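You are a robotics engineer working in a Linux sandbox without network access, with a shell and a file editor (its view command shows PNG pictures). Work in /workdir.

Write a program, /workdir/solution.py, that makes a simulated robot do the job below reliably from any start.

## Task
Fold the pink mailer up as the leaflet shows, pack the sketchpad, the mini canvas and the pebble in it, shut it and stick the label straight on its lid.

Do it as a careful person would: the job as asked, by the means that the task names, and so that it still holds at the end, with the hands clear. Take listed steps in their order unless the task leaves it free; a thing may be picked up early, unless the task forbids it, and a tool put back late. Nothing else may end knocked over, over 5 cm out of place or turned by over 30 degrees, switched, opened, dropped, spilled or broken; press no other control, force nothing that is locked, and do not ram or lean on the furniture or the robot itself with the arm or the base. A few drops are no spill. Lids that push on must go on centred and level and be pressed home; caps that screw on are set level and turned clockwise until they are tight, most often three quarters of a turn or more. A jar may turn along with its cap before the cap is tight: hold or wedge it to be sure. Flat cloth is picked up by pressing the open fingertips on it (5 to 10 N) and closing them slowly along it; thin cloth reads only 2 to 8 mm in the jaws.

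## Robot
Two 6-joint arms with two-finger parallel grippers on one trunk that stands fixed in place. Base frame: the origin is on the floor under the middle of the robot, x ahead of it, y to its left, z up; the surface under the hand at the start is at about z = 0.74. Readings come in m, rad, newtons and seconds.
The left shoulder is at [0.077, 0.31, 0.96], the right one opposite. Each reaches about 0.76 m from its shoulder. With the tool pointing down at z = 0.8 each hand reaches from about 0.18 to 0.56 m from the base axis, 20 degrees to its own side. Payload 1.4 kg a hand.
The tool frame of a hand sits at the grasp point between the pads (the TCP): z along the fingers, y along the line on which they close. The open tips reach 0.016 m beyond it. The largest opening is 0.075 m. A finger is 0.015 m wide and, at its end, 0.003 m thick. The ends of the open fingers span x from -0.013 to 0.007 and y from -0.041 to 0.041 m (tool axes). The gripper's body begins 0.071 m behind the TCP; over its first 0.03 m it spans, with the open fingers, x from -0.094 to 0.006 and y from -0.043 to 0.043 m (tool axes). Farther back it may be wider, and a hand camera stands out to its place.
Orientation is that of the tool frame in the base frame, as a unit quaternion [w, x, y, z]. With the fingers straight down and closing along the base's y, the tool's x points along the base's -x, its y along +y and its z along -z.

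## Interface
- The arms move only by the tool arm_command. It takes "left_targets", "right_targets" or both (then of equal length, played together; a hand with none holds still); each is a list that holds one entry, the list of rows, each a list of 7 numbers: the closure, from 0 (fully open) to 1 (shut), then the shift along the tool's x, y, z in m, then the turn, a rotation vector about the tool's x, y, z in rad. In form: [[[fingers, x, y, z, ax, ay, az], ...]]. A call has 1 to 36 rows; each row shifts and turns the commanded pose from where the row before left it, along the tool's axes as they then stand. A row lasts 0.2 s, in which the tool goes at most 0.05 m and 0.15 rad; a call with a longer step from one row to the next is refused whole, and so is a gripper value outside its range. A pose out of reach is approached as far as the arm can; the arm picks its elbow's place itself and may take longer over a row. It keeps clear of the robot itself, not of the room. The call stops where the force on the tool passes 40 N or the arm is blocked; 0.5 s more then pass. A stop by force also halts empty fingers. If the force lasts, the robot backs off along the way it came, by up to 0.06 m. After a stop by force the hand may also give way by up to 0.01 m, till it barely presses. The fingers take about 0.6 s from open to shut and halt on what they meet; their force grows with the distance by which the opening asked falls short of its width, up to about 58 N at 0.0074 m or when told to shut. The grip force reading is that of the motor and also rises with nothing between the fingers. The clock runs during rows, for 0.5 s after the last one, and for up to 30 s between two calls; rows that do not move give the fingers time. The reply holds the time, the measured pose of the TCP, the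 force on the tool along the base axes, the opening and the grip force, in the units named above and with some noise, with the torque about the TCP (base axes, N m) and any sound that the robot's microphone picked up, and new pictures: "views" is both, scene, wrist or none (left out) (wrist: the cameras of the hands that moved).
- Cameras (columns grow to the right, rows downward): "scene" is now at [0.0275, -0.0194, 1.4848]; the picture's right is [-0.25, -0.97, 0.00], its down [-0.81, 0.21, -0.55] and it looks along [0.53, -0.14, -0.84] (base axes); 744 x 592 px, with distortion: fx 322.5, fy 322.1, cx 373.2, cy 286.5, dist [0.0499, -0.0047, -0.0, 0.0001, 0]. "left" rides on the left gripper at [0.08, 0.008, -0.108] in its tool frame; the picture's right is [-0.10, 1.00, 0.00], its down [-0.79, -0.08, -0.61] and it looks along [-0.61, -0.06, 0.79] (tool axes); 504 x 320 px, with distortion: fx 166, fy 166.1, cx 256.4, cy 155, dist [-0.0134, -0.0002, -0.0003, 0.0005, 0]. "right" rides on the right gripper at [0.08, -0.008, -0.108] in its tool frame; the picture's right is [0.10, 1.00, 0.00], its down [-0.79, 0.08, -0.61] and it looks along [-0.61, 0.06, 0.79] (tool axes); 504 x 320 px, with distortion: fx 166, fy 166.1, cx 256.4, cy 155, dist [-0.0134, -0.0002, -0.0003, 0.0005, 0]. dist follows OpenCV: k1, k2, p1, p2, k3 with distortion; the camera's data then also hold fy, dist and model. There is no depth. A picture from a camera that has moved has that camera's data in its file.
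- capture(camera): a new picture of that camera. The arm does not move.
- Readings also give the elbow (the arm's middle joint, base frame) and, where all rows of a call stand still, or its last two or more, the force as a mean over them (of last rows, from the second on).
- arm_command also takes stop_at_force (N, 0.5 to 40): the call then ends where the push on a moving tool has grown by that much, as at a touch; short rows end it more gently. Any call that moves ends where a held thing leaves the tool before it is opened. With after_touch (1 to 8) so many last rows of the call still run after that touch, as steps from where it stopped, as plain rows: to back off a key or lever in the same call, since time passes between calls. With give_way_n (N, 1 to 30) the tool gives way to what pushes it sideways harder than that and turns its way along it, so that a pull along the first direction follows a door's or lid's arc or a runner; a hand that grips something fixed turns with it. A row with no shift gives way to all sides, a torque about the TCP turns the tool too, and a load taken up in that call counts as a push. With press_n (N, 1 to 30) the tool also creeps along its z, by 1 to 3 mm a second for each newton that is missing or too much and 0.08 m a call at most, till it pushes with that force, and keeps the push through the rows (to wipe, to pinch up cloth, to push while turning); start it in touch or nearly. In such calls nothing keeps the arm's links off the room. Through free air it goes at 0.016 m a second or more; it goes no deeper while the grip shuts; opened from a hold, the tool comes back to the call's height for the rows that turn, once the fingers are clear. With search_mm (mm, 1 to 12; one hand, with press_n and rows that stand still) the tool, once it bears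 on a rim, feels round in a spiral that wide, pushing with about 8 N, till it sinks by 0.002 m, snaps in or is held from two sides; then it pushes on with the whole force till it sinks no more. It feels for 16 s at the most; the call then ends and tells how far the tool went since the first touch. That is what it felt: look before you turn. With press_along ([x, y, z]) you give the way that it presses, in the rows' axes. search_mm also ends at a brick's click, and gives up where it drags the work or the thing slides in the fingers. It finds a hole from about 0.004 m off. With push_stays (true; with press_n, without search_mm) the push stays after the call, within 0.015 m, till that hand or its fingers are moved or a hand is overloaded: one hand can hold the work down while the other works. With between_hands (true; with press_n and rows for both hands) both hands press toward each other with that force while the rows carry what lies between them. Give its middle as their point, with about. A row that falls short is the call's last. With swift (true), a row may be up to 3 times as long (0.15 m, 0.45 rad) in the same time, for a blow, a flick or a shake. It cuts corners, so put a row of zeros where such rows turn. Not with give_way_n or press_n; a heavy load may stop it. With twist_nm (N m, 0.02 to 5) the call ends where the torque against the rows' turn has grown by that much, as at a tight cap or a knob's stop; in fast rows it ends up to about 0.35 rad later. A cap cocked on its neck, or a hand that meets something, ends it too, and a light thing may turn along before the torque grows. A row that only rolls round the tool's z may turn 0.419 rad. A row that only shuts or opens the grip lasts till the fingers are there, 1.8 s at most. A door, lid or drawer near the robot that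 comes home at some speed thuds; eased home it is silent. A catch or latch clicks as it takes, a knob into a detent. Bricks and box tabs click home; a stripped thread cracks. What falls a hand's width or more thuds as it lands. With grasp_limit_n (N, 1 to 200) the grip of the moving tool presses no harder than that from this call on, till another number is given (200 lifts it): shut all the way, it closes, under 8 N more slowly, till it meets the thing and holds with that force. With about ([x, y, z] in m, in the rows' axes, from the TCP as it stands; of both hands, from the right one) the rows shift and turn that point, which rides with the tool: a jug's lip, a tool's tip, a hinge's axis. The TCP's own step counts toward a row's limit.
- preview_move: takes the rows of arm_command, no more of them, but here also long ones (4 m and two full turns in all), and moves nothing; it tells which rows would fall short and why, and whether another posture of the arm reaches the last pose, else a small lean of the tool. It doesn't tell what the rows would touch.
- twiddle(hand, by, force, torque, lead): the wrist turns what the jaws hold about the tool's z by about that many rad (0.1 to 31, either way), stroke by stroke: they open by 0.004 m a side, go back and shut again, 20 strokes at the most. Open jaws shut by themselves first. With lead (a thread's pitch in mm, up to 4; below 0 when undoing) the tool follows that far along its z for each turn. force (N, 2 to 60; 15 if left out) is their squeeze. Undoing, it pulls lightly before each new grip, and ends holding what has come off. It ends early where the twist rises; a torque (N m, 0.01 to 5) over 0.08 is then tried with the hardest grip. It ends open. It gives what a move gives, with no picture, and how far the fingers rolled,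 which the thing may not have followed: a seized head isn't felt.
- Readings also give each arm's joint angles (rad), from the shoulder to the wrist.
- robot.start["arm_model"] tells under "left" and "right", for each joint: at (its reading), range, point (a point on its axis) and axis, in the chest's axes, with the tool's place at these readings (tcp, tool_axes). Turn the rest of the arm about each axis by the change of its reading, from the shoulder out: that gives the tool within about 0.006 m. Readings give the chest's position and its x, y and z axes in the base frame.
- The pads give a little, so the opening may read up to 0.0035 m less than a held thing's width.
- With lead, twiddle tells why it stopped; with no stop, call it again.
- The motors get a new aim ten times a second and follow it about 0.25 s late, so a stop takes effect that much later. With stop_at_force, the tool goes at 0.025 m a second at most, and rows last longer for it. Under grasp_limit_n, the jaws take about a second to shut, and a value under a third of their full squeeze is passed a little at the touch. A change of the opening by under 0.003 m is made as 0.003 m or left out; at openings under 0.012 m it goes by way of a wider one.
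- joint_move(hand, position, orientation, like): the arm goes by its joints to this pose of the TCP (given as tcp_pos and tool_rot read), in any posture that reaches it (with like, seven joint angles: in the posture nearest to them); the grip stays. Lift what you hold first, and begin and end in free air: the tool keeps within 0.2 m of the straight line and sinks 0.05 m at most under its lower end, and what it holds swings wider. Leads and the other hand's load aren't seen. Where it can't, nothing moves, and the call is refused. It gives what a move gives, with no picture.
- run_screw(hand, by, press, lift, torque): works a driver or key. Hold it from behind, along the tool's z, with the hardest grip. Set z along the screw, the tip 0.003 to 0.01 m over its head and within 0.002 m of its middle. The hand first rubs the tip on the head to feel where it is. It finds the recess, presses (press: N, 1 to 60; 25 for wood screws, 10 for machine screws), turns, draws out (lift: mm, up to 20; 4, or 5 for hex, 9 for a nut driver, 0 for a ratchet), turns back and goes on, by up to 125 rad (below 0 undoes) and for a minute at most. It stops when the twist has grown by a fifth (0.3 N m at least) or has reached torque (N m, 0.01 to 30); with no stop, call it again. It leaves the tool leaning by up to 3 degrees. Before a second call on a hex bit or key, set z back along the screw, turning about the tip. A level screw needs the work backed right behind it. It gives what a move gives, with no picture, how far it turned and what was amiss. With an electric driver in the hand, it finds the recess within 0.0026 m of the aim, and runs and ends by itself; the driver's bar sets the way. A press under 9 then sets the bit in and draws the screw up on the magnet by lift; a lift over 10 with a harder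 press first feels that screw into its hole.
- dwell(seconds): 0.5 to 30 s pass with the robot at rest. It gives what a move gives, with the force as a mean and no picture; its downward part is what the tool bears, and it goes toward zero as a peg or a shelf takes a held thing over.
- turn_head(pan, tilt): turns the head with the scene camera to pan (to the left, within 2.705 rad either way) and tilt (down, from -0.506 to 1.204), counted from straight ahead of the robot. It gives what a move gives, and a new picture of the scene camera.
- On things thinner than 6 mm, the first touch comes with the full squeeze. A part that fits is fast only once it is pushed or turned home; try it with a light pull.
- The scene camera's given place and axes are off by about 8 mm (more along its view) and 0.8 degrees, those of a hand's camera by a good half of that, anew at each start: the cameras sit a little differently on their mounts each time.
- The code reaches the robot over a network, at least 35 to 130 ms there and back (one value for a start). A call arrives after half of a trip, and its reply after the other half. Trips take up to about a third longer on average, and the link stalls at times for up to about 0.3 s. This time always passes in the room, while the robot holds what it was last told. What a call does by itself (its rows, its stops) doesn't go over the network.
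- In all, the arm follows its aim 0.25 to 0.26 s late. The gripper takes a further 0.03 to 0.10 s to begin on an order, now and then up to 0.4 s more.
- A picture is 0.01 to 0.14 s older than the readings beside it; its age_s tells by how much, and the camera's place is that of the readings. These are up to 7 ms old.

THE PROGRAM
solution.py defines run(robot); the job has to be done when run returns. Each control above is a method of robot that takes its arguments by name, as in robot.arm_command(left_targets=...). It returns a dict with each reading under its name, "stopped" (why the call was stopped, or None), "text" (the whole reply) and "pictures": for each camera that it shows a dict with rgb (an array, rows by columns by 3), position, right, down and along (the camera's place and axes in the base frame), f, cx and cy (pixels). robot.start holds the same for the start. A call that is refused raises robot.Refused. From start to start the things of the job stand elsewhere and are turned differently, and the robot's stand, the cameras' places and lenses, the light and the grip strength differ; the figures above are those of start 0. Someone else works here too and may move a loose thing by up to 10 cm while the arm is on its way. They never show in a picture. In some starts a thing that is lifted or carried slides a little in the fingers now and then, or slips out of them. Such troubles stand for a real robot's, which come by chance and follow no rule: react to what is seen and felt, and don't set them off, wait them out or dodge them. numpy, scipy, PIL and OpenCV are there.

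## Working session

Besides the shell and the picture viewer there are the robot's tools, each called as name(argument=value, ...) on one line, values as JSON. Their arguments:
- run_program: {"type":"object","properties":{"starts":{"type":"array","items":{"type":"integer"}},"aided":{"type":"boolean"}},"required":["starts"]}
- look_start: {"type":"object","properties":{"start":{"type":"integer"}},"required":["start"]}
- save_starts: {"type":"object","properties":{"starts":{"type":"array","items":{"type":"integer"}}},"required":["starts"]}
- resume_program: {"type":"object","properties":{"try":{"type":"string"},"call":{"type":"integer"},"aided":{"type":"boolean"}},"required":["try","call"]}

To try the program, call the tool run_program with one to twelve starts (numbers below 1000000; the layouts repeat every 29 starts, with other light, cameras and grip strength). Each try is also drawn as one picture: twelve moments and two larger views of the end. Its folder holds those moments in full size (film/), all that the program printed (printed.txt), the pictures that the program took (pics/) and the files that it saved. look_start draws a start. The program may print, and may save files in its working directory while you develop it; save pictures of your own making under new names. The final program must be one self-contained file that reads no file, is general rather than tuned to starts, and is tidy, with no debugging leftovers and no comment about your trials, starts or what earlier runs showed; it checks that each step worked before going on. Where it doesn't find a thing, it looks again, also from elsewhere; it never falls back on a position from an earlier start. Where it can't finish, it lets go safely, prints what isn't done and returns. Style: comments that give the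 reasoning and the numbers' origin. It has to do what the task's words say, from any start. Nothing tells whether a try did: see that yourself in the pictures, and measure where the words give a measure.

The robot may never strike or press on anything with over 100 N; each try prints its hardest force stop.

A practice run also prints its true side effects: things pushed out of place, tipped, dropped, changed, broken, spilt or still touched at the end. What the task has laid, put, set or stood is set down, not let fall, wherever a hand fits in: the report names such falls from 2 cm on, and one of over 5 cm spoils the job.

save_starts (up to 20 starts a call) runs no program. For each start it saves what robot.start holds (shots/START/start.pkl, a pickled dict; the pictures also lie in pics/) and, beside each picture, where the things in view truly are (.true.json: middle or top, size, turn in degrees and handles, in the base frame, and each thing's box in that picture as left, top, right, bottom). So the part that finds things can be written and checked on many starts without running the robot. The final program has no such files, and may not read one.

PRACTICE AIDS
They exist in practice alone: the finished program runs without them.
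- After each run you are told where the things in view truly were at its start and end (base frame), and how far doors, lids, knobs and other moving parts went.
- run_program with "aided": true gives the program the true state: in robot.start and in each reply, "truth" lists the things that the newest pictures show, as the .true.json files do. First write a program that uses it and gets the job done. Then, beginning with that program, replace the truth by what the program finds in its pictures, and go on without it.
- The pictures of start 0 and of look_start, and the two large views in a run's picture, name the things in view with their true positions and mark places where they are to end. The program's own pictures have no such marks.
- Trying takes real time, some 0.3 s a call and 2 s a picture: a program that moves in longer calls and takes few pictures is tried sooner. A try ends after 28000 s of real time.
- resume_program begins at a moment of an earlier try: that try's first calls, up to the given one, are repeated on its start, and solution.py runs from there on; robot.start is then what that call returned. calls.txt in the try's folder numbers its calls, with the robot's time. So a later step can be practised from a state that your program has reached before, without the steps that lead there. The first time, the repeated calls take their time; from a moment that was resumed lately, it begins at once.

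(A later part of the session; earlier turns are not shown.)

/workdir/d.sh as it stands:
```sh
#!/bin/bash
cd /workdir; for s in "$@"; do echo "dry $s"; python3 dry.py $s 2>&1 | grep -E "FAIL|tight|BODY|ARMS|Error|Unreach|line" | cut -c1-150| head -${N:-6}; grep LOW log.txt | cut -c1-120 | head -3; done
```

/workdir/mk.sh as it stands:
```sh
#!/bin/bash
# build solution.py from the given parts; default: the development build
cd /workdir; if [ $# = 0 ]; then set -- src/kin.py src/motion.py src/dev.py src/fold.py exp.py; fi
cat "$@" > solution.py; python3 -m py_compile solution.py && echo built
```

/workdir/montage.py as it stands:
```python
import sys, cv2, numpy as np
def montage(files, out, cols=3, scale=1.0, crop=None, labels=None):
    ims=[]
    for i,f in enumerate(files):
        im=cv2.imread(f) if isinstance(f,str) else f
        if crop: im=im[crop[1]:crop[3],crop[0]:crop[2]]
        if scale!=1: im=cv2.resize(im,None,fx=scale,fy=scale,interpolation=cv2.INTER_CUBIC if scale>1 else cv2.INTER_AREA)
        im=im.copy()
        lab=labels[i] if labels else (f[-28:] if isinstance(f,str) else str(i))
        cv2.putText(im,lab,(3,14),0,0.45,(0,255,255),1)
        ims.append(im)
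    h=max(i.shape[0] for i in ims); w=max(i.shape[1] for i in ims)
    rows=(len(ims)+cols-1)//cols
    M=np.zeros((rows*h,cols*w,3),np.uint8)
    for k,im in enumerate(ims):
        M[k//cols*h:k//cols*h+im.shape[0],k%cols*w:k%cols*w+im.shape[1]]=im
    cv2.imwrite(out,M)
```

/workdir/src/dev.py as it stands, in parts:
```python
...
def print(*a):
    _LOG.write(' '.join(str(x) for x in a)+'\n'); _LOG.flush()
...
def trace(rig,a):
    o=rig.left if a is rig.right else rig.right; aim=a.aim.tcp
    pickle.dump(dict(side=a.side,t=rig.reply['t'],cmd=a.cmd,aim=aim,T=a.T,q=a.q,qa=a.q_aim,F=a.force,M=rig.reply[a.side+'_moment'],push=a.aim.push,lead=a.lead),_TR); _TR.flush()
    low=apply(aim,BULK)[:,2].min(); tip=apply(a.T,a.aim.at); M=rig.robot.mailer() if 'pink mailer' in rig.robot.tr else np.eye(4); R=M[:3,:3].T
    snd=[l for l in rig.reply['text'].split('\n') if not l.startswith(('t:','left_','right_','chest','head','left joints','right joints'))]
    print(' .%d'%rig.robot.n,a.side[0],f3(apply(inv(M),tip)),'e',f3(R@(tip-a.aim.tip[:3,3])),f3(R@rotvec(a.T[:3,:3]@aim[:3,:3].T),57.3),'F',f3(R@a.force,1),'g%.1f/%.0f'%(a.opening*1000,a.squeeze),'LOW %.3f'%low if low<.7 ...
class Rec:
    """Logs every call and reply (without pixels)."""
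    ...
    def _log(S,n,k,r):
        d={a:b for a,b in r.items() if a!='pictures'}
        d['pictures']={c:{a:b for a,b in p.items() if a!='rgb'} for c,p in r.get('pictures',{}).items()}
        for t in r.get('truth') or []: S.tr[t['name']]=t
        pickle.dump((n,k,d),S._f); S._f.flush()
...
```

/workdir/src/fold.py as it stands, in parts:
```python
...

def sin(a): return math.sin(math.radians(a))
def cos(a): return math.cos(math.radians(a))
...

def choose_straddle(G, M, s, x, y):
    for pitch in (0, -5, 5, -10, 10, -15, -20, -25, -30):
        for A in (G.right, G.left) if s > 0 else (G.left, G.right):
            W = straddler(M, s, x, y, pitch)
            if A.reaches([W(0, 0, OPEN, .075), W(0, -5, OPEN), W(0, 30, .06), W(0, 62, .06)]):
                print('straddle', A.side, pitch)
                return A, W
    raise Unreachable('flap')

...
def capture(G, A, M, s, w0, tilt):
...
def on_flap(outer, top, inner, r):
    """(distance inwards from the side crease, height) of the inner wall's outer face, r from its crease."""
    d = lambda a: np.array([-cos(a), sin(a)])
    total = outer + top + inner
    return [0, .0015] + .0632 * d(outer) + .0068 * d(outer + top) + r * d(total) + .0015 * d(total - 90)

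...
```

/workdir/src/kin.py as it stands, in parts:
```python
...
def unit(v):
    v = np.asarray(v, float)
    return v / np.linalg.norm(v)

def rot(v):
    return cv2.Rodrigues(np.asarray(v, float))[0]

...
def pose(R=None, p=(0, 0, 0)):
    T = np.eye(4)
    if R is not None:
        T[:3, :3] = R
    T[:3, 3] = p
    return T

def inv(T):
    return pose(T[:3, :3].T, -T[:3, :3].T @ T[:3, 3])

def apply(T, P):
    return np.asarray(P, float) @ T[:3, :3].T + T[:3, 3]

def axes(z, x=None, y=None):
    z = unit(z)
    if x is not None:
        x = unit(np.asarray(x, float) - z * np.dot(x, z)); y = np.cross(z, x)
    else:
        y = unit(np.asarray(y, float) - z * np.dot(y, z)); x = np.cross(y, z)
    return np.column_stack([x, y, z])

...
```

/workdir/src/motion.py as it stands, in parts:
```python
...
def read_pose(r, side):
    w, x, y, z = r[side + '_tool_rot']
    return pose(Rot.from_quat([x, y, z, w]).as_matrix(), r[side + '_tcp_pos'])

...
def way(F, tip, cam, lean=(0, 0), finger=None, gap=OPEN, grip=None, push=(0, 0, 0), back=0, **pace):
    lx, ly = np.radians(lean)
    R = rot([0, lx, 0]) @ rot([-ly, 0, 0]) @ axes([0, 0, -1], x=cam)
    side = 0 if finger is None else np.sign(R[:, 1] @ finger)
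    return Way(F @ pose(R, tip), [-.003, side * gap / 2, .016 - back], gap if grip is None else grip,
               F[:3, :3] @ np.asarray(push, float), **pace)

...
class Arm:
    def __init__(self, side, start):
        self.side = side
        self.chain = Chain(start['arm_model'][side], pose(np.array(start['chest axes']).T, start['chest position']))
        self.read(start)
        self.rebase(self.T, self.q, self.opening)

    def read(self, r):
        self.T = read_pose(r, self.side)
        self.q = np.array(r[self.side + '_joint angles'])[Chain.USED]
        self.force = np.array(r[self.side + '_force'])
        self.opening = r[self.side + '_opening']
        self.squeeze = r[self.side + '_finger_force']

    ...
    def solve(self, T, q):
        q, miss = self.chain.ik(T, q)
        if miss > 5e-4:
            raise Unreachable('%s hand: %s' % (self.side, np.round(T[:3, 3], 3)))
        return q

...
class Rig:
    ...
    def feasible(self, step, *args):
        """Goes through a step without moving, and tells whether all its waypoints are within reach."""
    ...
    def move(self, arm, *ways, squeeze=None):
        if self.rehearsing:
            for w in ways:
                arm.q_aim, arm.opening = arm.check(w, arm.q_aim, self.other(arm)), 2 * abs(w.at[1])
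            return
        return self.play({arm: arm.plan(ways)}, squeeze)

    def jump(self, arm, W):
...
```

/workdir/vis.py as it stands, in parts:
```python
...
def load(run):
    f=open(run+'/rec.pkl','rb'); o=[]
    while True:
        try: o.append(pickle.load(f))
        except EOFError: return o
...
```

View /workdir/m1.png

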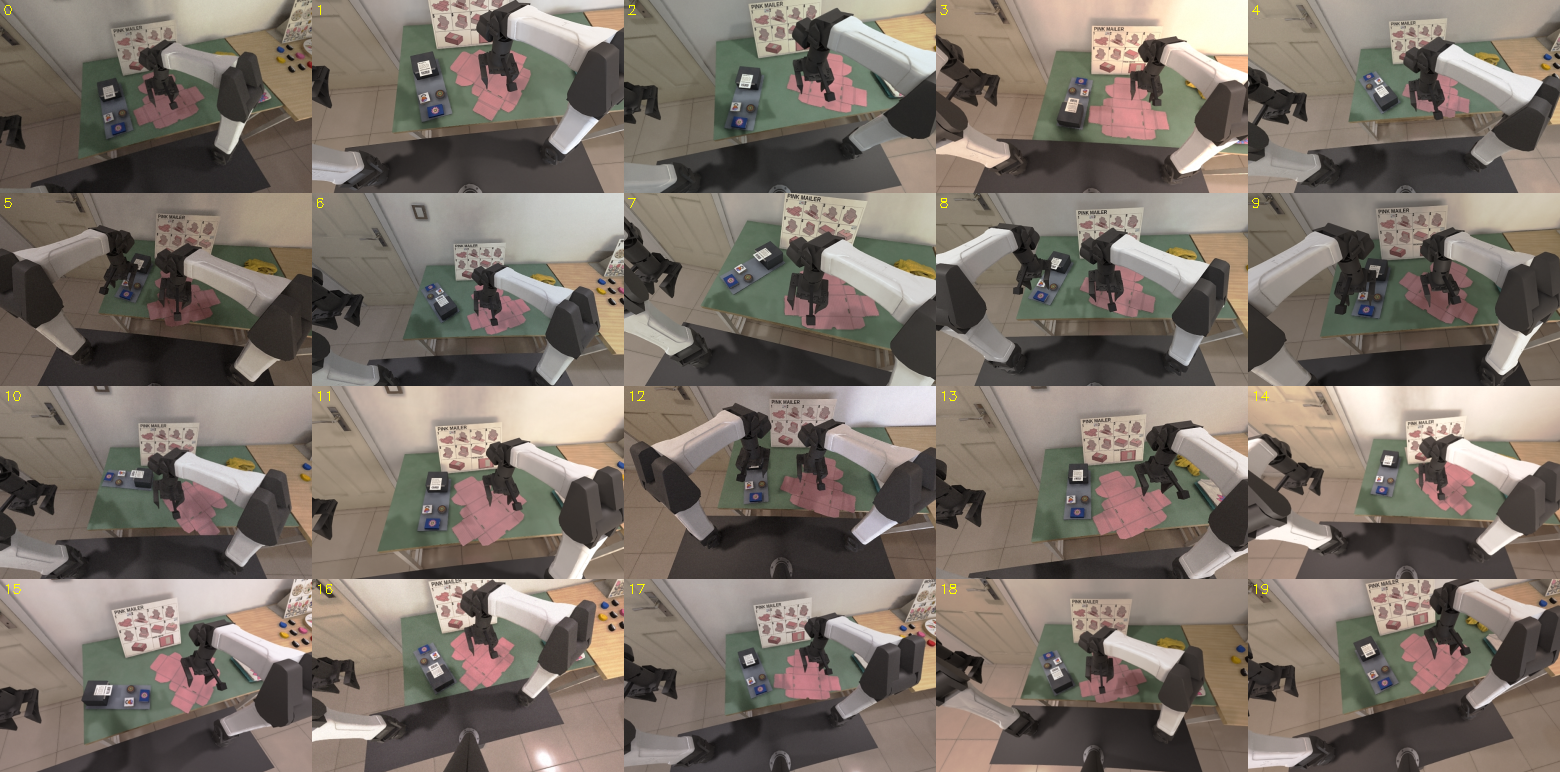

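```bash
cd /workdir; cat > src/model.py <<'E'

TABLE = 0.74
CARD = 0.003

def panels():
    """name: (parent, a point of the crease, the way the panel extends from it, free edges as chains of points), in mm."""
    corner = lambda x, y, r: [(x - r + r * cos(a), y - r + r * sin(a)) for a in (0, 22.5, 45, 67.5, 90)]
    mirrored = lambda chain: [(-x, y) for x, y in chain[::-1]]
    notch = [(10 * cos(a), -122 + 10 * sin(a)) for a in (0, 30, 60)]
    front = [(90, -122)] + notch
    tuck = [(77.5, 236.6)] + corner(77.5, 295, 20)
    out = {'base': (None, (0, 0), (0, 1), [[p] for p in ((93.1, -59), (93.1, 59), (-93.1, 59), (-93.1, -59))]),
           'front': ('base', (0, -59), (0, -1), [[(90, -59)], front + [(0, -112)] + mirrored(front), [(-90, -59)]]),
           'back': ('base', (0, 59), (0, 1), [[p] for p in ((90, 59), (90, 121.5), (-90, 121.5), (-90, 59))]),
           'lid': ('back', (0, 121.5), (0, 1), [[p] for p in ((82, 121.5), (82, 236.6), (-82, 236.6), (-82, 121.5))]),
           'tuck': ('lid', (0, 236.6), (0, 1), [tuck + mirrored(tuck)])}
    ear = [(90, 61), (145.7, 61), (145.7, 104), (122, 120), (90, 120)]
    wing = [(82, 125), (100, 133), (117, 146), (130, 160), (137, 174), (137, 212), (82, 230)]
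    for s in (-1, 1):
        for name, parent, x, chains in [
                ('front ear', 'front', 90, [[(x, -y) for x, y in ear]]), ('back ear', 'back', 90, [ear]),
                ('outer', 'base', 93.1, [[(93.1, -60.5), (156.3, -60.5)], [(156.3, 60.5), (93.1, 60.5)]]),
                ('top', ('outer', s), 156.3, [[p] for p in ((156.3, -60.5), (163.1, -56), (163.1, 56), (156.3, 60.5))]),
                ('inner', ('top', s), 163.1, [[(163.1, -56), (225.2, -54), (225.2, 54), (163.1, 56)]]),
                ('wing', 'lid', 82, [wing])]:
            out[name, s] = (parent, (s * x, 0), (s, 0), [[(s * px, py) for px, py in c] for c in chains])
    return out

PANELS = panels()
NAMES = list(PANELS)
OUTLINES = [np.vstack(p[3]) / 1000 for p in PANELS.values()]
SLOTS = [[(s * x, t * y) for x, y in ((85, 20), (85, 44), (88.5, 44), (88.5, 20), (85, 20))] for s in (-1, 1) for t in (-1, 1)]

def inside(P, outline):
    """Which of the points lie within the polygon (by counting crossings)."""
    a, b = outline, np.roll(outline, 1, axis=0)
    x, y = P[:, :1], P[:, 1:2]
    crosses = (a[:, 1] > y) != (b[:, 1] > y)
    return (crosses & (x < a[:, 0] + (y - a[:, 1]) * (b[:, 0] - a[:, 0]) / (b[:, 1] - a[:, 1] + 1e-12))).sum(axis=1) % 2 == 1

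def edge_samples(step=.004):
    """Points along all cut edges: their panel, their place on the flat blank and the normal that leaves the card."""
    panel, place, normal = [], [], []
    for i, name in enumerate(NAMES):
        for chain in SLOTS if name == 'base' else PANELS[name][3]:
            chain = np.array(chain) / 1000
            for a, b in zip(chain, chain[1:]):
                count = round(np.linalg.norm(b - a) / step - .2)
                n = unit([b[1] - a[1], a[0] - b[0]])
                if inside(((a + b) / 2 + .001 * n)[None], chain if name == 'base' else OUTLINES[i])[0] != (name == 'base'):
                    n = -n
                for u in (np.arange(count) + 1) / (count + 1):
                    panel.append(i), place.append([*(a + u * (b - a)), 0]), normal.append([*n, 0])
    return np.array(panel), np.array(place), np.array(normal)

def panel_poses(angles):
    """The pose of each panel's middle plane in the mailer's frame, for the creases' angles (degrees, in the order of NAMES)."""
    poses = {}
    for (name, (parent, point, way_out, _)), angle in zip(PANELS.items(), angles):
        R = rot(np.radians(angle) * np.array([way_out[1], -way_out[0], 0.]))
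        p = np.array([*point, 0]) / 1000
        poses[name] = poses[parent] @ pose(R, p - R @ p) if parent else pose(p=[0, 0, CARD / 2])
    return np.array(list(poses.values()))

def on_table(x, y, yaw):
    return pose(rot([0, 0, math.radians(yaw)]), [x, y, TABLE])
E
cat > src/sight.py <<'E'

class View:
    """A picture with its camera."""
    def __init__(self, picture):
        self.rgb = np.asarray(picture['rgb'], np.float32)
        self.pose = pose(axes(picture['along'], x=picture['right']), picture['position'])
        self.focal = np.array([picture['f'], picture.get('fy', picture['f'])])
        self.centre = np.array([picture['cx'], picture['cy']])
        self.dist = np.array(picture.get('dist', np.zeros(5)), float)
        soft = cv2.GaussianBlur(self.rgb, (0, 0), .8)
        self.grey = soft.mean(axis=2)
        self.magenta = soft[..., 0] + soft[..., 2] - 2 * soft[..., 1]
        self.hue = self.magenta / (3 * self.grey + 20)

    def pixels(self, P):
        """Where points, given in the camera's frame, show in the picture."""
        p = np.clip(P[..., :2] / np.maximum(P[..., 2:], .01), -2.5, 2.5)
        r = (p * p).sum(axis=-1, keepdims=True)
        return self.centre + self.focal * p * (1 + self.dist[0] * r + self.dist[1] * r * r)

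    def rays(self, uv):
        p = d = (np.asarray(uv, float) - self.centre) / self.focal
        for _ in range(5):
            r = (p * p).sum(axis=-1, keepdims=True)
            p = d / (1 + self.dist[0] * r + self.dist[1] * r * r)
        return np.concatenate([p, np.ones_like(p[..., :1])], axis=-1)

    def sample(self, image, uv):
        uv = uv.astype(np.float32)
        return cv2.remap(image, uv[..., 0], uv[..., 1], cv2.INTER_LINEAR, borderMode=cv2.BORDER_REPLICATE)

    def holds(self, uv, margin=3):
        return ((uv > margin) & (uv < np.array(self.grey.shape[::-1]) - 1 - margin)).all(axis=-1)

PINK = 0.07
EDGE_PANEL, EDGE_PLACE, EDGE_NORMAL = edge_samples()

def first_hit(poses, rays):
    """How far along each ray from the camera the nearest panel lies (poses in the camera's frame)."""
    depth = np.full(len(rays), np.inf)
    for T, outline in zip(poses, OUTLINES):
        t = T[:3, 3] @ T[:3, 2] / (rays @ T[:3, 2] + 1e-12)
        hit = (t > .02) & (t < depth)
        hit[hit] = inside((t[hit, None] * rays[hit] - T[:3, 3]) @ T[:3, :2], outline)
        depth[hit] = t[hit]
    return depth

def edges_in_view(view, poses):
    """The samples that should show as a border of pink: (indices, places on the face turned to the camera, image normals)."""
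    T = poses[EDGE_PANEL]
    put = lambda P: np.einsum('nij,nj->ni', T[:, :3, :3], P) + T[:, :3, 3]
    sight = put(EDGE_PLACE)
    facing = -(T[:, :3, 2] * sight).sum(axis=1) / np.linalg.norm(sight, axis=1)
    place = EDGE_PLACE + np.sign(facing)[:, None] * [0, 0, CARD / 2]
    P = put(place)
    uv = view.pixels(P)
    along = view.pixels(put(place + .001 * np.cross(EDGE_NORMAL, [0, 0, 1]))) - uv
    across = view.pixels(put(place + .001 * EDGE_NORMAL)) - uv
    normal = along[:, ::-1] * [1, -1] / (np.linalg.norm(along, axis=1, keepdims=True) + 1e-9)
    normal *= np.sign((normal * across).sum(axis=1, keepdims=True))
    free = first_hit(poses, P / P[:, 2:]) > P[:, 2] - .002
    open_beyond = np.isinf(first_hit(poses, view.rays(uv + 2 * normal))) | (EDGE_PANEL == 0)
    cut_shows = ((view.pixels(put(2 * EDGE_PLACE - place)) - uv) * normal).sum(axis=1) > 1.2
    keep = np.flatnonzero((P[:, 2] > .04) & view.holds(uv) & free & (open_beyond | cut_shows) & (abs(facing) > .08))
    return keep, place[keep], normal[keep]

def borders(view, uv, normal, reach):
    """Looks along each normal for the nearest place where pink ends; -> distances in px (nan: none, or hidden by a hand)."""
    offsets = np.arange(-reach - 2, reach + 2.5, .5)
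    line = uv[:, None] + offsets[:, None] * normal[:, None]
    magenta, hue, grey = (view.sample(image, line) for image in (view.magenta, view.hue, view.grey))
    fall = magenta[:, 2:-6] - magenta[:, 6:-2]
    before, after = hue[:, :-8], np.minimum(hue[:, 6:-2], hue[:, 8:])
    peak = np.zeros_like(fall, bool)
    peak[:, 1:-1] = (fall[:, 1:-1] >= fall[:, :-2]) & (fall[:, 1:-1] > fall[:, 2:])
    good = peak & (before > PINK) & (after < .62 * before) & (fall > 8) & view.holds(line[:, 4:-4])
    best = np.where(good, abs(offsets[4:-4]), np.inf).argmin(axis=1).clip(1, fall.shape[1] - 2)
    rows = np.arange(len(uv))
    a, b, c = (fall[rows, best + k] for k in (-1, 0, 1))
    found = offsets[4 + best] + .25 * (a - c) / np.minimum(a - 2 * b + c, -1e-6)
    return np.where(good[rows, best], found, np.nan)

def align(view, poses_for, sigma, reaches=(28, 28, 20, 14, 9, 6, 4, 3)):
    """Finds the changes (of spread sigma) that lay the model's edges on the picture's.

    poses_for(changes) gives the panels in the camera's frame. Returns the changes, their covariance, and
    the share of the expected edge that was found."""
    x, active = np.zeros(len(sigma)), np.flatnonzero(sigma)
    for reach in reaches:
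        keep, place, normal = edges_in_view(view, poses_for(x))
        if len(keep) < 20:
            return x, np.diag(sigma ** 2), 0, None
        def image(x):
            T = poses_for(x)[EDGE_PANEL[keep]]
            return view.pixels(np.einsum('nij,nj->ni', T[:, :3, :3], place) + T[:, :3, 3])
        uv = image(x)
        gap = borders(view, uv, normal, reach)
        seen = np.isfinite(gap)
        J = np.column_stack([((image(x + .01 * sigma[k] * np.eye(len(x))[k]) - uv) * normal).sum(axis=1) * 100 for k in active])[seen]
        step, scale = np.zeros(len(active)), reach / 2
        for _ in range(6):
            weight = 1 / (1 + ((gap[seen] - J @ step) / scale) ** 2) ** 2 / (scale ** 2 * 4 + 1)
            H = J.T @ (weight[:, None] * J) + np.eye(len(active))
            step = np.linalg.solve(H, J.T @ (weight * gap[seen]) - x[active] / sigma[active])
            scale = max(.8 * scale, .7)
        x[active] += step * sigma[active]
    cover = np.zeros((len(x), len(x)))
    cover[np.ix_(active, active)] = np.linalg.inv(H) * np.outer(sigma[active], sigma[active])
    hits = np.zeros(len(keep), bool)
    hits[seen] = abs(gap[seen] - J @ step) < 1.2
    return x, cover, hits.mean(), (keep, image(x), hits, normal, gap)
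E
cat >> src/kin.py <<'E'

def sin(a): return math.sin(math.radians(a))
def cos(a): return math.cos(math.radians(a))
def polar(r, a):
    return np.array([r * cos(a), r * sin(a)])
E
python3 - <<'E'
s=open('/workdir/src/fold.py').read()
a=s.index('def sin(a)'); b=s.index('def choose_straddle')
open('/workdir/src/fold.py','w').write(s[:a]+s[b:])
E
cat > lab.py <<'E'
"""offline helpers: pictures of aided runs with their truth"""
import glob,json,pickle,re,sys,time
for f in ('kin','motion','model','sight'): exec(open(f'/workdir/src/{f}.py').read())
from montage import montage
np.set_printoptions(precision=1,suppress=True,linewidth=150)
TRUE={'front wall':'front','back wall':'back','lid':'lid','tuck flap':'tuck'}
for w,s in(('left',-1),('right',1)):
    for a,b in {'front ear':'front ear','back ear':'back ear','outer wall':'outer','wall top':'top','inner wall':'inner','lid wing':'wing'}.items(): TRUE[w+' '+a]=(b,s)
def load(run):
    f=open(run+'/rec.pkl','rb'); o=[]
    while True:
        try: o.append(pickle.load(f))
        except EOFError: return o
def pic(fn):
    c=json.load(open(fn.replace('.png','.json'))); c['rgb']=cv2.imread(fn)[...,::-1].copy(); return c
def shots(run,ang=None):
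    """yields (file, camera, reply, mailer truth, angles, which angles are fresh)"""
    files=sorted(glob.glob(run+'/pics/*.png')); ang=np.zeros(len(NAMES)) if ang is None else ang; m=None
    js=[json.load(open(f.replace('.png','.json'))) for f in files]; used=set()
    for n,k,r in load(run):
        fresh=np.zeros(len(NAMES),bool)
        for t in r.get('truth') or []:
            if t['name']=='pink mailer': m=t
            if 'now' in t and t['name'][12:] in TRUE: i=NAMES.index(TRUE[t['name'][12:]]); ang[i]=t['now']; fresh[i]=True
        for c,p in r['pictures'].items():
            for f,j in zip(files,js):
                if f not in used and f.endswith(c+'.png') and np.allclose(j['position'],p['position'],atol=2e-4) and abs(j.get('age_s',0)-p.get('age_s',j.get('age_s',0)))<2e-3:
                    used.add(f); yield f,c,r,m,ang.copy(),fresh; break
def overlay(v,info,z=2):
    im=cv2.resize(v.rgb[...,::-1].astype(np.uint8),None,fx=z,fy=z,interpolation=cv2.INTER_CUBIC)
    if info is not None:
        for p,h in zip(info[1],info[2]): cv2.circle(im,tuple(np.round(((p+.5)*z-.5)*16).astype(int)),20,(0,255,255) if h else (255,0,0),-1,cv2.LINE_AA,4)
    return im
E
cat > t1.py <<'E'
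from lab import *
out=[];ims=[]
for run in sys.argv[1:]:
  for f,c,r,m,ang,fresh in shots(run):
    if c=='scene' or m is None: continue
    v=View(pic(f)); M=on_table(*m['centre'][:2],m['yaw']); T=read_pose(r,c); TC=inv(T)@v.pose
    sig=np.r_[[.01]*3,[.06]*3,np.where(fresh,1,8.)]; sig[6]=0
    pf=lambda x: inv(T@pose(rot(x[3:6]),x[:3])@TC)@M@panel_poses(ang+x[6:])
    t=time.time(); x,C,share,info=align(v,pf,sig)
    sd=np.sqrt(np.diag(C))
    out.append(dict(run=run,f=f,c=c,r=r,x=x,C=C,share=share,M=M,ang=ang,TC=TC,info=info))
    print(f[5:16],f[-13:-4],'%.2f n%d'%(share,0 if info is None else info[2].sum()),x[:3]*1000,np.degrees(x[3:6]),'sd',sd[:3].max().round(4)*1000,'F',np.array(r[c+'_force']).round(),'%.1fs'%(time.time()-t))
    ims.append(overlay(v,info))
pickle.dump(out,open('fits.pkl','wb')); montage(ims[:40:7],'m1.png',3,0.55)
E
python3 t1.py runs/027_start7 | cut -c1-130
```

```text
027_start7/ 000_right 0.76 n363 [ 3.7  3.  -0.2] [-0.6  0.1 -2. ] sd 2.7 F [0. 0. 0.] 0.2s
027_start7/ /000_left 0.81 n319 [-0.5 -4.8 -1.1] [ 2.5  1.1 -1.2] sd 4.3 F [-0. -0.  0.] 0.2sTraceback (most recent call last):
  File "/workdir/t1.py", line 6, in <module>
    v=View(pic(f)); M=on_table(*m['centre'][:2],m['yaw']); T=read_pose(r,c); TC=inv(T)@v.pose
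                                                             ~~~~~~~~~^^^^^
  File "<string>", line 12, in read_pose
KeyError: 'right_tool_rot'
```

View /workdir/m1.png

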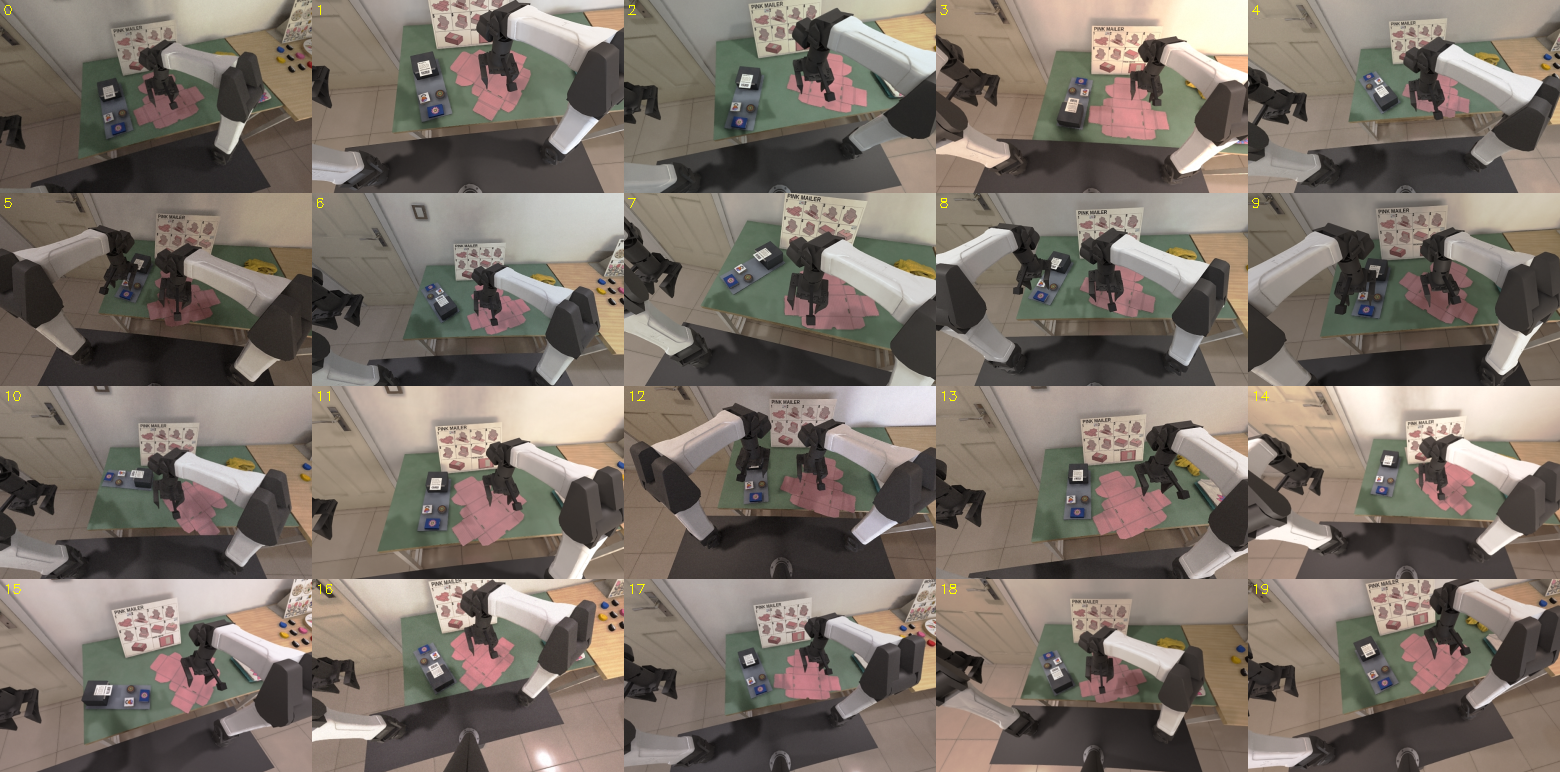

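```bash
cd /workdir; python3 - <<'E'
s=open('lab.py').read()
s=s.replace("    for n,k,r in load(run):\n","    last={}\n    for n,k,r in load(run):\n        last.update(r); r=dict(last,truth=r.get('truth'),pictures=r['pictures'])\n")
s+='''def mount(run,c):
    r=load(run)[0][2]; p=r['pictures'].get(c)
    if p is None: return mount(glob.glob('/workdir/runs/027_'+run.split('_')[-1])[0],c)
    return inv(read_pose(r,c))@pose(axes(p['along'],x=p['right']),p['position'])
'''
open('lab.py','w').write(s)
s=open('t1.py').read()
s=s.replace("T=read_pose(r,c); TC=inv(T)@v.pose","TC=mount(run,c); T=v.pose@inv(TC)")
open('t1.py','w').write(s)
E
python3 t1.py runs/027_start7 | cut -c12-130
```

```text
 000_right 0.76 n363 [ 3.7  3.  -0.2] [-0.6  0.1 -2. ] sd 2.7 F [0. 0. 0.] 0.2s
 /000_left 0.81 n319 [-0.5 -4.8 -1.1] [ 2.5  1.1 -1.2] sd 4.3 F [-0. -0.  0.] 0.2s
 009_right 0.44 n222 [1.1 1.1 0. ] [-0.9 -1.2 -1.8] sd 1.3 F [-0.  0.  0.] 0.2s
 031_right 0.57 n268 [-0.4 -0.4 -0.3] [-0.9 -1.  -2.3] sd 1.4 F [ 1. -1. -0.] 0.2s
 040_right 0.70 n195 [1.3 0.4 0.5] [-1.  -1.  -2.3] sd 1.0 F [-0. -0. -0.] 0.2s
 062_right 0.73 n193 [2.5 1.  0.4] [-0.7 -0.7 -2. ] sd 1.7 F [-0. -0.  0.] 0.2s
 072_right 0.66 n262 [-0.3 -0.2  1.2] [-0.8 -1.3 -2.2] sd 1.1 F [ 1.  0. -1.] 0.2s
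 080_right 0.71 n184 [ 1.7 -2.4  1.8] [-0.9 -0.5 -2. ] sd 0.9 F [-1. -2.  0.] 0.1s
 100_right 0.77 n238 [ 2.3 -2.2  2. ] [-1.1 -0.2 -1.9] sd 1.3 F [-0.  1. -0.] 0.2s
 108_right 0.55 n210 [ 1.8 -1.6  1.3] [-0.8 -0.4 -2.1] sd 1.4 F [ 0. -1.  1.] 0.2s
 126_right 0.66 n314 [ 1.5 -0.7 -0.3] [-0.9  0.2 -2.2] sd 1.2 F [ 0.  0. -0.] 0.2s
 135_right 0.61 n216 [ 0.2 -0.5  2.7] [-0.6  0.  -1.8] sd 1.1 F [-1. -0.  0.] 0.1s
```

View /workdir/m1.png

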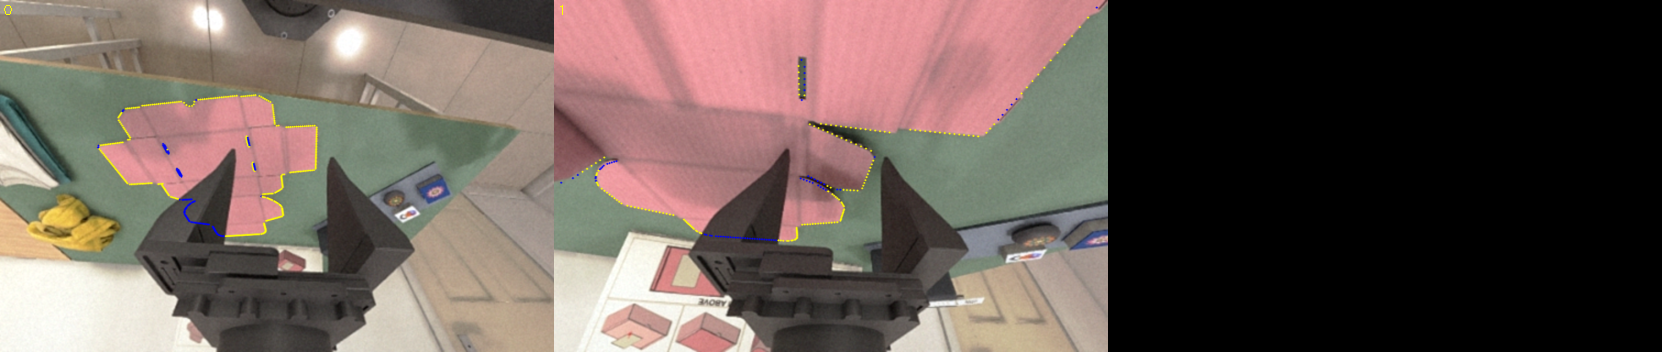

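```bash
cd /workdir; python3 t1.py runs/027_start0 runs/027_start13 runs/026_start5 | cut -c5-100
```

```text
start0/ 000_right 0.79 n374 [-4.8 -1.8  2.3] [1.2 0.7 1.1] sd 2.4 F [-0. -0.  0.] 0.2s
start0/ /000_left 0.87 n246 [-1.1  5.6 -4. ] [ 0.  -3.  -2.1] sd 4.8999999999999995 F [ 0. -0.  
start0/ 009_right 0.44 n203 [-5.9  2.5  2.9] [-0.2  0.8  1.4] sd 1.3 F [-1.  0.  1.] 0.2s
start0/ 031_right 0.52 n251 [-5.8  1.4  2.4] [-0.1  0.9  1.2] sd 1.4 F [0. 0. 1.] 0.2s
start0/ 040_right 0.72 n191 [-4.2  2.4  2.2] [0.2 0.4 0.8] sd 1.0 F [-3.  0. -1.] 0.2s
start0/ 050_right 0.75 n223 [-3.   1.8  2.9] [0.3 0.8 1.9] sd 1.5 F [ 0. -0. -1.] 0.1s
start0/ 060_right 0.55 n205 [-5.9  3.7  3.9] [-0.4  0.9  1.1] sd 1.1 F [-0.  0. -0.] 0.2s
start0/ 069_right 0.64 n164 [-3.5 -4.2  4.3] [0.9 0.7 1.1] sd 1.0 F [-2. -1.  0.] 0.1s
start0/ 088_right 0.71 n215 [-2.8 -4.4  5.9] [0.9 1.2 1.4] sd 1.4 F [3. 2. 1.] 0.2s
start0/ 097_right 0.49 n191 [-6.6 -5.3  4.4] [1.5 0.8 1.4] sd 1.4 F [1. 1. 1.] 0.2s
start0/ 109_right 0.55 n260 [-7.1 -4.9  3.6] [1.3 1.2 1.3] sd 1.3 F [1. 1. 0.] 0.2s
start0/ 118_right 0.56 n208 [-5.1 -4.7  5. ] [1.5 0.8 0.9] sd 1.2 F [ 0. -1.  0.] 0.2s
start13 000_right 0.88 n417 [ 5.3 -0.9 -2. ] [-0.4 -2.1 -3.4] sd 3.1 F [-0.  0.  0.] 0.2s
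start13 /000_left 0.84 n311 [-1.6 -0.9 -4.6] [2.7 1.  2.9] sd 4.8 F [ 1.  1. -0.] 0.2s
start13 009_right 0.44 n221 [ 4.  -3.6 -0.2] [ 1.  -2.1 -3.5] sd 1.4 F [-1. -0.  0.] 0.2s
start13 031_right 0.59 n295 [ 3.6 -3.9 -0.8] [ 1.3 -2.  -3.4] sd 1.3 F [ 0.  0. -1.] 0.2s
start13 040_right 0.66 n171 [ 3.1 -2.4 -0.4] [ 0.8 -1.7 -3.8] sd 1.0 F [-2. -1.  2.] 0.2s
start13 062_right 0.80 n247 [ 3.2 -1.7  0.7] [ 1.  -1.9 -4. ] sd 1.3 F [-0.  0. -1.] 0.2s
start13 072_right 0.69 n266 [ 2.4 -3.9  0.8] [ 1.  -1.9 -4. ] sd 1.1 F [ 0.  1. -1.] 0.2s
start13 081_right 0.73 n191 [5.  0.7 0.2] [-0.3 -2.  -4.1] sd 0.9 F [-1. -0. -1.] 0.2s
start13 100_right 0.80 n242 [ 3.6 -0.3 -0.9] [-0.3 -1.3 -3.8] sd 1.4 F [ 0. -0. -1.] 0.2s
start13 109_right 0.52 n199 [2.1 0.6 0.4] [-0.1 -1.8 -3.5] sd 1.4 F [ 1. -0. -1.] 0.2s
start13 121_right 0.62 n292 [1.8 1.  0.4] [-0.  -1.5 -3.6] sd 1.2 F [-0. -0. -0.] 0.1s
start13 130_right 0.55 n191 [2.6 2.3 1.5] [-0.1 -1.3 -3.8] sd 1.3 F [1. 0. 0.] 0.1s
start5/ 000_right 0.79 n374 [-1.2 -3.   2.4] [ 1.5 -1.3  2.2] sd 2.6 F [ 0. -0. -1.] 0.1s
start5/ /000_left 0.65 n309 [ 5.6  5.  -4.9] [-1.  -3.2  4.1] sd 2.6 F [-0.  1. -0.] 0.1s
start5/ 008_right 0.43 n88 [-3.8 -6.9  1.8] [ 1.6 -0.4  1.6] sd 1.2 F [ 0. -2. 14.] 0.2s
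start5/ 031_right 0.61 n185 [ 0.1 -0.1 -0.1] [1.2 0.8 2.3] sd 0.9 F [-1.  1. 18.] 0.1s
start5/ 034_right 0.37 n77 [-1.6 -7.3  1.5] [ 1.3 -0.   1.9] sd 0.9 F [ 1. -2. 13.] 0.1s
start5/ 037_right 0.64 n229 [-1.  -0.5  3.4] [1.3 0.8 1.9] sd 1.3 F [ 1. -0. -0.] 0.1s
start5/ 046_right 0.38 n102 [-4.8 -7.8  2.4] [ 1.8 -1.1  1.3] sd 1.8 F [-1. -4. 13.] 0.1s
start5/ 069_right 0.42 n191 [-1.5 -2.3  0.6] [1.3 0.6 1.6] sd 1.3 F [-1. -2. 20.] 0.2s
start5/ 071_right 0.36 n100 [-3.1 -7.1  1.1] [ 1.8 -0.5  1. ] sd 1.7 F [ 1. -1. 14.] 0.2s
start5/ 076_right 0.58 n291 [ 0.2 -1.1  3.2] [1.3 0.6 2.2] sd 1.3 F [ 0. -0. -1.] 0.2s
```

```bash
cd /workdir; cat > t2.py <<'E'
from lab import *
ims=[]
for f,run,c in [('runs/027_start7/pics/009_right.png','runs/027_start7','right'),('runs/027_start0/pics/009_right.png','runs/027_start0','right'),('runs/027_start13/pics/009_right.png','runs/027_start13','right')]:
    v=View(pic(f)); TC=mount(run,c); z=7; x0,y0=195,120
    im=cv2.resize(np.clip((v.rgb[y0:y0+70,x0:x0+130,::-1]/255)**.6*255,0,255).astype(np.uint8),None,fx=z,fy=z,interpolation=cv2.INTER_CUBIC)
    for s in(-1,1):
        for zz,col in((.016,(0,255,255)),(0,(255,255,0))):
            P=np.array([[.007,s*.0375,zz],[.007,s*.041,zz],[-.013,s*.041,zz],[-.013,s*.0375,zz]])
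            cv2.polylines(im,[np.round((v.pixels(apply(inv(TC),P))-[x0,y0]+.5)*z).astype(np.int32)],True,col,1)
    ims.append(im); print(TC[:3,3]*1000)
montage(ims[:2],'m1.png',2,.85)
# mean residual per edge sample
fits=pickle.load(open('fits.pkl','rb'))
E
python3 t2.py; cat > t3.py <<'E'
from lab import *
fits=pickle.load(open('fits.pkl','rb'))
# rectified mean of flat views
acc=0;cnt=0; res=.0004
X,Y=np.meshgrid(np.arange(-.01,.24,res),np.arange(.31,-.135,-res))
for d in fits:
    if abs(d['ang']).max()>50 or d['info'] is None: continue
    v=View(pic(d['f'])); x=d['x']; C=v.pose@inv(d['TC'])@pose(rot(x[3:6]),x[:3])@d['TC']
    if abs(d['ang']).max()>1 and not d['f'].endswith(('009_right.png','031_right.png')): continue
    for s in(-1,1):
        P=apply(inv(C)@d['M'],np.stack([s*X,Y,X*0+.003],-1)); uv=v.pixels(P)
        im=v.sample(v.rgb,uv); w=(v.holds(uv)&(P[...,2]>.03)&(cv2.erode((im.mean(2)>70).astype(np.uint8),np.ones((9,9)))>0))/np.linalg.norm(P,axis=2)**4
        if abs(d['ang']).max()>1: w=w*~((s*X>.088)&(abs(Y)>.06)&(abs(Y)<.125))
        acc=acc+im*w[...,None]; cnt=cnt+w
im=np.ascontiguousarray((acc/(cnt[...,None]+1e-9))[...,::-1].astype(np.uint8))
for p in EDGE_PLACE: 
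    if p[0]>-.01: cv2.circle(im,(int(round((p[0]+.01)/res)),int(round((.31-p[1])/res))),1,(0,255,255),-1)
cv2.imwrite('m2.png',np.rot90(im,-1))
E
python3 t3.py
```

```text
[  80.1   -8.5 -107.9]
[  79.1   -8.1 -108. ]
[  79.3   -8.4 -107.4]
```

View /workdir/m1.png

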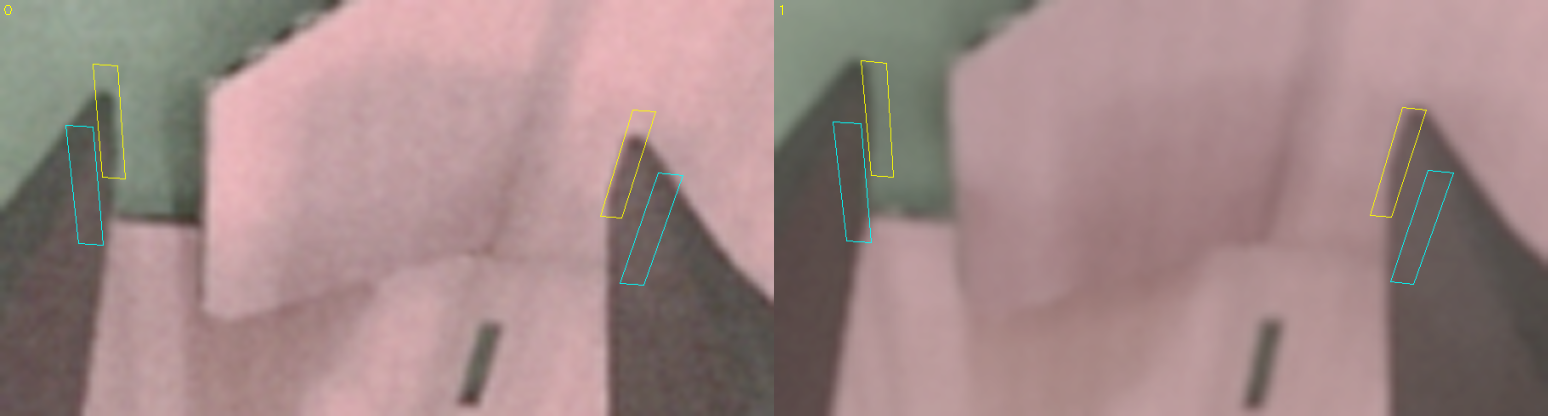

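View /workdir/m2.png

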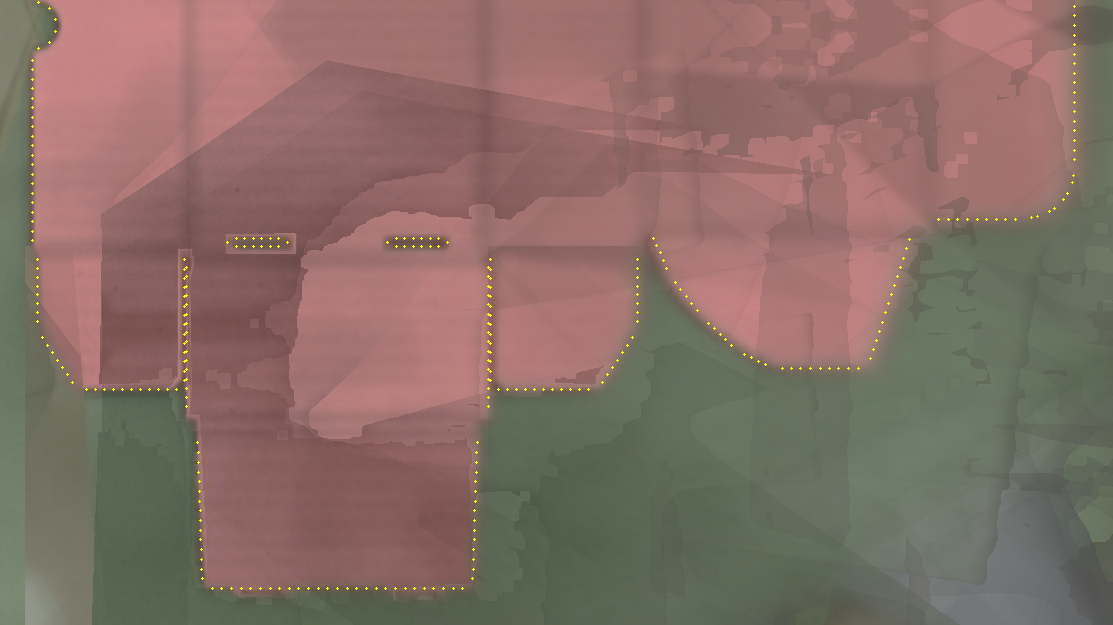

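```bash
cd /workdir; sed -i 's#src/motion.py src/dev.py#src/motion.py src/model.py src/sight.py src/dev.py#' mk.sh; cp exp.py exp_030.py; cat > exp.py <<'E'
def run(robot):
    robot=Rec(robot); G=Rig(robot); L,R=G.arms; I=np.eye(4)
    G.jump(R,way(I,[.42,-.12,.98],(0,1,0),(0,-65)))
    C=R.T@pose(p=[.08,0,-.108]); c=C[:3,3]; print(c)
    for cam,gap in (((-1,0,0),0),((0,1,0),.02)):
        tip=c+[0,.10,-.035]
        G.jump(L,way(I,tip+[0,.08,.03],cam)); G.move(L,way(I,tip,cam,gap=gap,speed=.08,wait=4)); robot.capture(camera='right'); robot.capture(camera='left')
        G.move(L,way(I,tip+[0,.08,.03],cam,gap=gap))
E
sed -i 's/(0,1,0),(0,-65)/(0,1,0),(0,-75)/; s/\[.42,-.12,.98\]/[.36,.06,.88]/' exp.py; ./mk.sh; ./d.sh 7; cat log.txt | cut -c1-100
```

```text
built
dry 7
  File "/workdir/dry.py", line 63, in <module>
  File "<string>", line 660, in run
  File "<string>", line 283, in jump
  File "<string>", line 150, in posture
  File "<string>", line 142, in solve
Unreachable: right hand: [0.36  0.045 0.887]
```

```bash
cd /workdir; cat > exp.py <<'E'
def run(robot):
    robot=Rec(robot); G=Rig(robot); L,R=G.arms; I=np.eye(4); d=unit([.5,.866,0]); n=np.cross([0,0,1],d); F=pose(np.column_stack([d,n,[0,0,1]]),[.42,.02,.88])
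    G.jump(R,way(F,[0,0,0],(0,-1,0),(-60,0)))
E
cat > exp.py <<'E'
def run(robot):
    robot=Rec(robot); G=Rig(robot); L,R=G.arms; I=np.eye(4); d=unit([.8,.6,0]); n=np.cross([0,0,1],d); F=pose(np.column_stack([d,n,[0,0,1]]),[.45,.05,.86])
    G.jump(R,way(F,[0,0,0],(-1,0,0),(-5,0)))
    C=R.T@pose(p=[.08,0,-.108]); print(C[:3,3])
    # left fingers come in from the side, nearly level, under the right camera
    p=apply(R.T,[.075,0,-.015]); T=way(I,p,(0,-1,0),(0,80)); print(p)
    for roll in (0,90,-90):
      for lean in (70,60):
        w=way(I,p,(math.sin(math.radians(roll)),-math.cos(math.radians(roll)),0),(0,lean)); print(roll,lean,G.feasible(lambda G: G.jump(L,w)),getattr(G,'why',''))
E
./mk.sh; ./d.sh 7; cat log.txt | cut -c1-100; python3 - <<'E'
from montage import montage
montage(['runs/030_start7/pics/175_right.png','runs/030_start7/pics/180_right.png'],'m1.png',2,5,crop=(160,120,310,230))
E
```

```text
built
dry 7
  File "/workdir/dry.py", line 63, in <module>
  File "<string>", line 660, in run
  File "<string>", line 283, in jump
  File "<string>", line 150, in posture
  File "<string>", line 142, in solve
Unreachable: right hand: [0.446 0.047 0.876]
```

```bash
cd /workdir; cat > exp.py <<'E'
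def run(robot):
    robot=Rec(robot); G=Rig(robot); L,R=G.arms; I=np.eye(4)
    G.jump(R,way(I,[.37,-.08,.86],(-1,0,0),(-12,-15)))
    c=apply(R.T,[.08,0,-.108]); tip=c+[.075,.095,-.06]; print(c,tip)
    for cam,gap in (((-.78,.62,0),0),((-.62,-.78,0),.02)):
        W=lambda d,**k: way(I,tip+d,cam,(15,20),gap=gap,**k)
        G.jump(L,W([0,.08,.03])); G.move(L,W([0,0,0],speed=.08,wait=4)); robot.capture(camera='right'); robot.capture(camera='left')
        G.move(L,W([0,.08,.03]))
E
./mk.sh; ./d.sh 7; cat log.txt | cut -c1-100
```

```text
built
dry 7
3 l tcp [ 0.341 -0.014  0.912] q [0.67 0.76 1.11 1.25 1.13 0.05] wrist [0.42 0.02 1.14]  ARMS -0.000
 .1 r [-78 -43 120] e [0 0 0] [0 0 0] F [-0 0 0] g75.0/0  
[ 0.26391117 -0.11209356  0.95990077] [ 0.33891117 -0.01709356  0.89990077]
 .2 l [-224 -41 190] e [0 0 0] [-0 -0 -0] F [0 -0 0] g75.0/0  
 .3 l [-142 -59 158] e [4 -1 -2] [-0 -0 0] F [0 -0 0] g75.0/0  
 .6 l [-227 -42 192] e [-3 -1 2] [0 0 -0] F [0 -0 0] g75.0/0  
 .7 l [-224 -41 190] e [0 0 0] [-0 -0 0] F [0 -0 0] g75.0/0  
 .8 l [-142 -59 159] e [4 -0 -1] [-0 -0 0] F [0 -0 0] g75.0/0  
 .11 l [-228 -42 191] e [-4 -1 1] [0 0 -0] F [0 -0 0] g75.0/0  
```

```bash
cd /workdir; sed -i 's/\[.075,.095,-.06\]/[.075,.105,-.06]/; s/(15,20)/(10,27)/' exp.py; ./mk.sh; ./d.sh 7
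```

```text
built
dry 7
```

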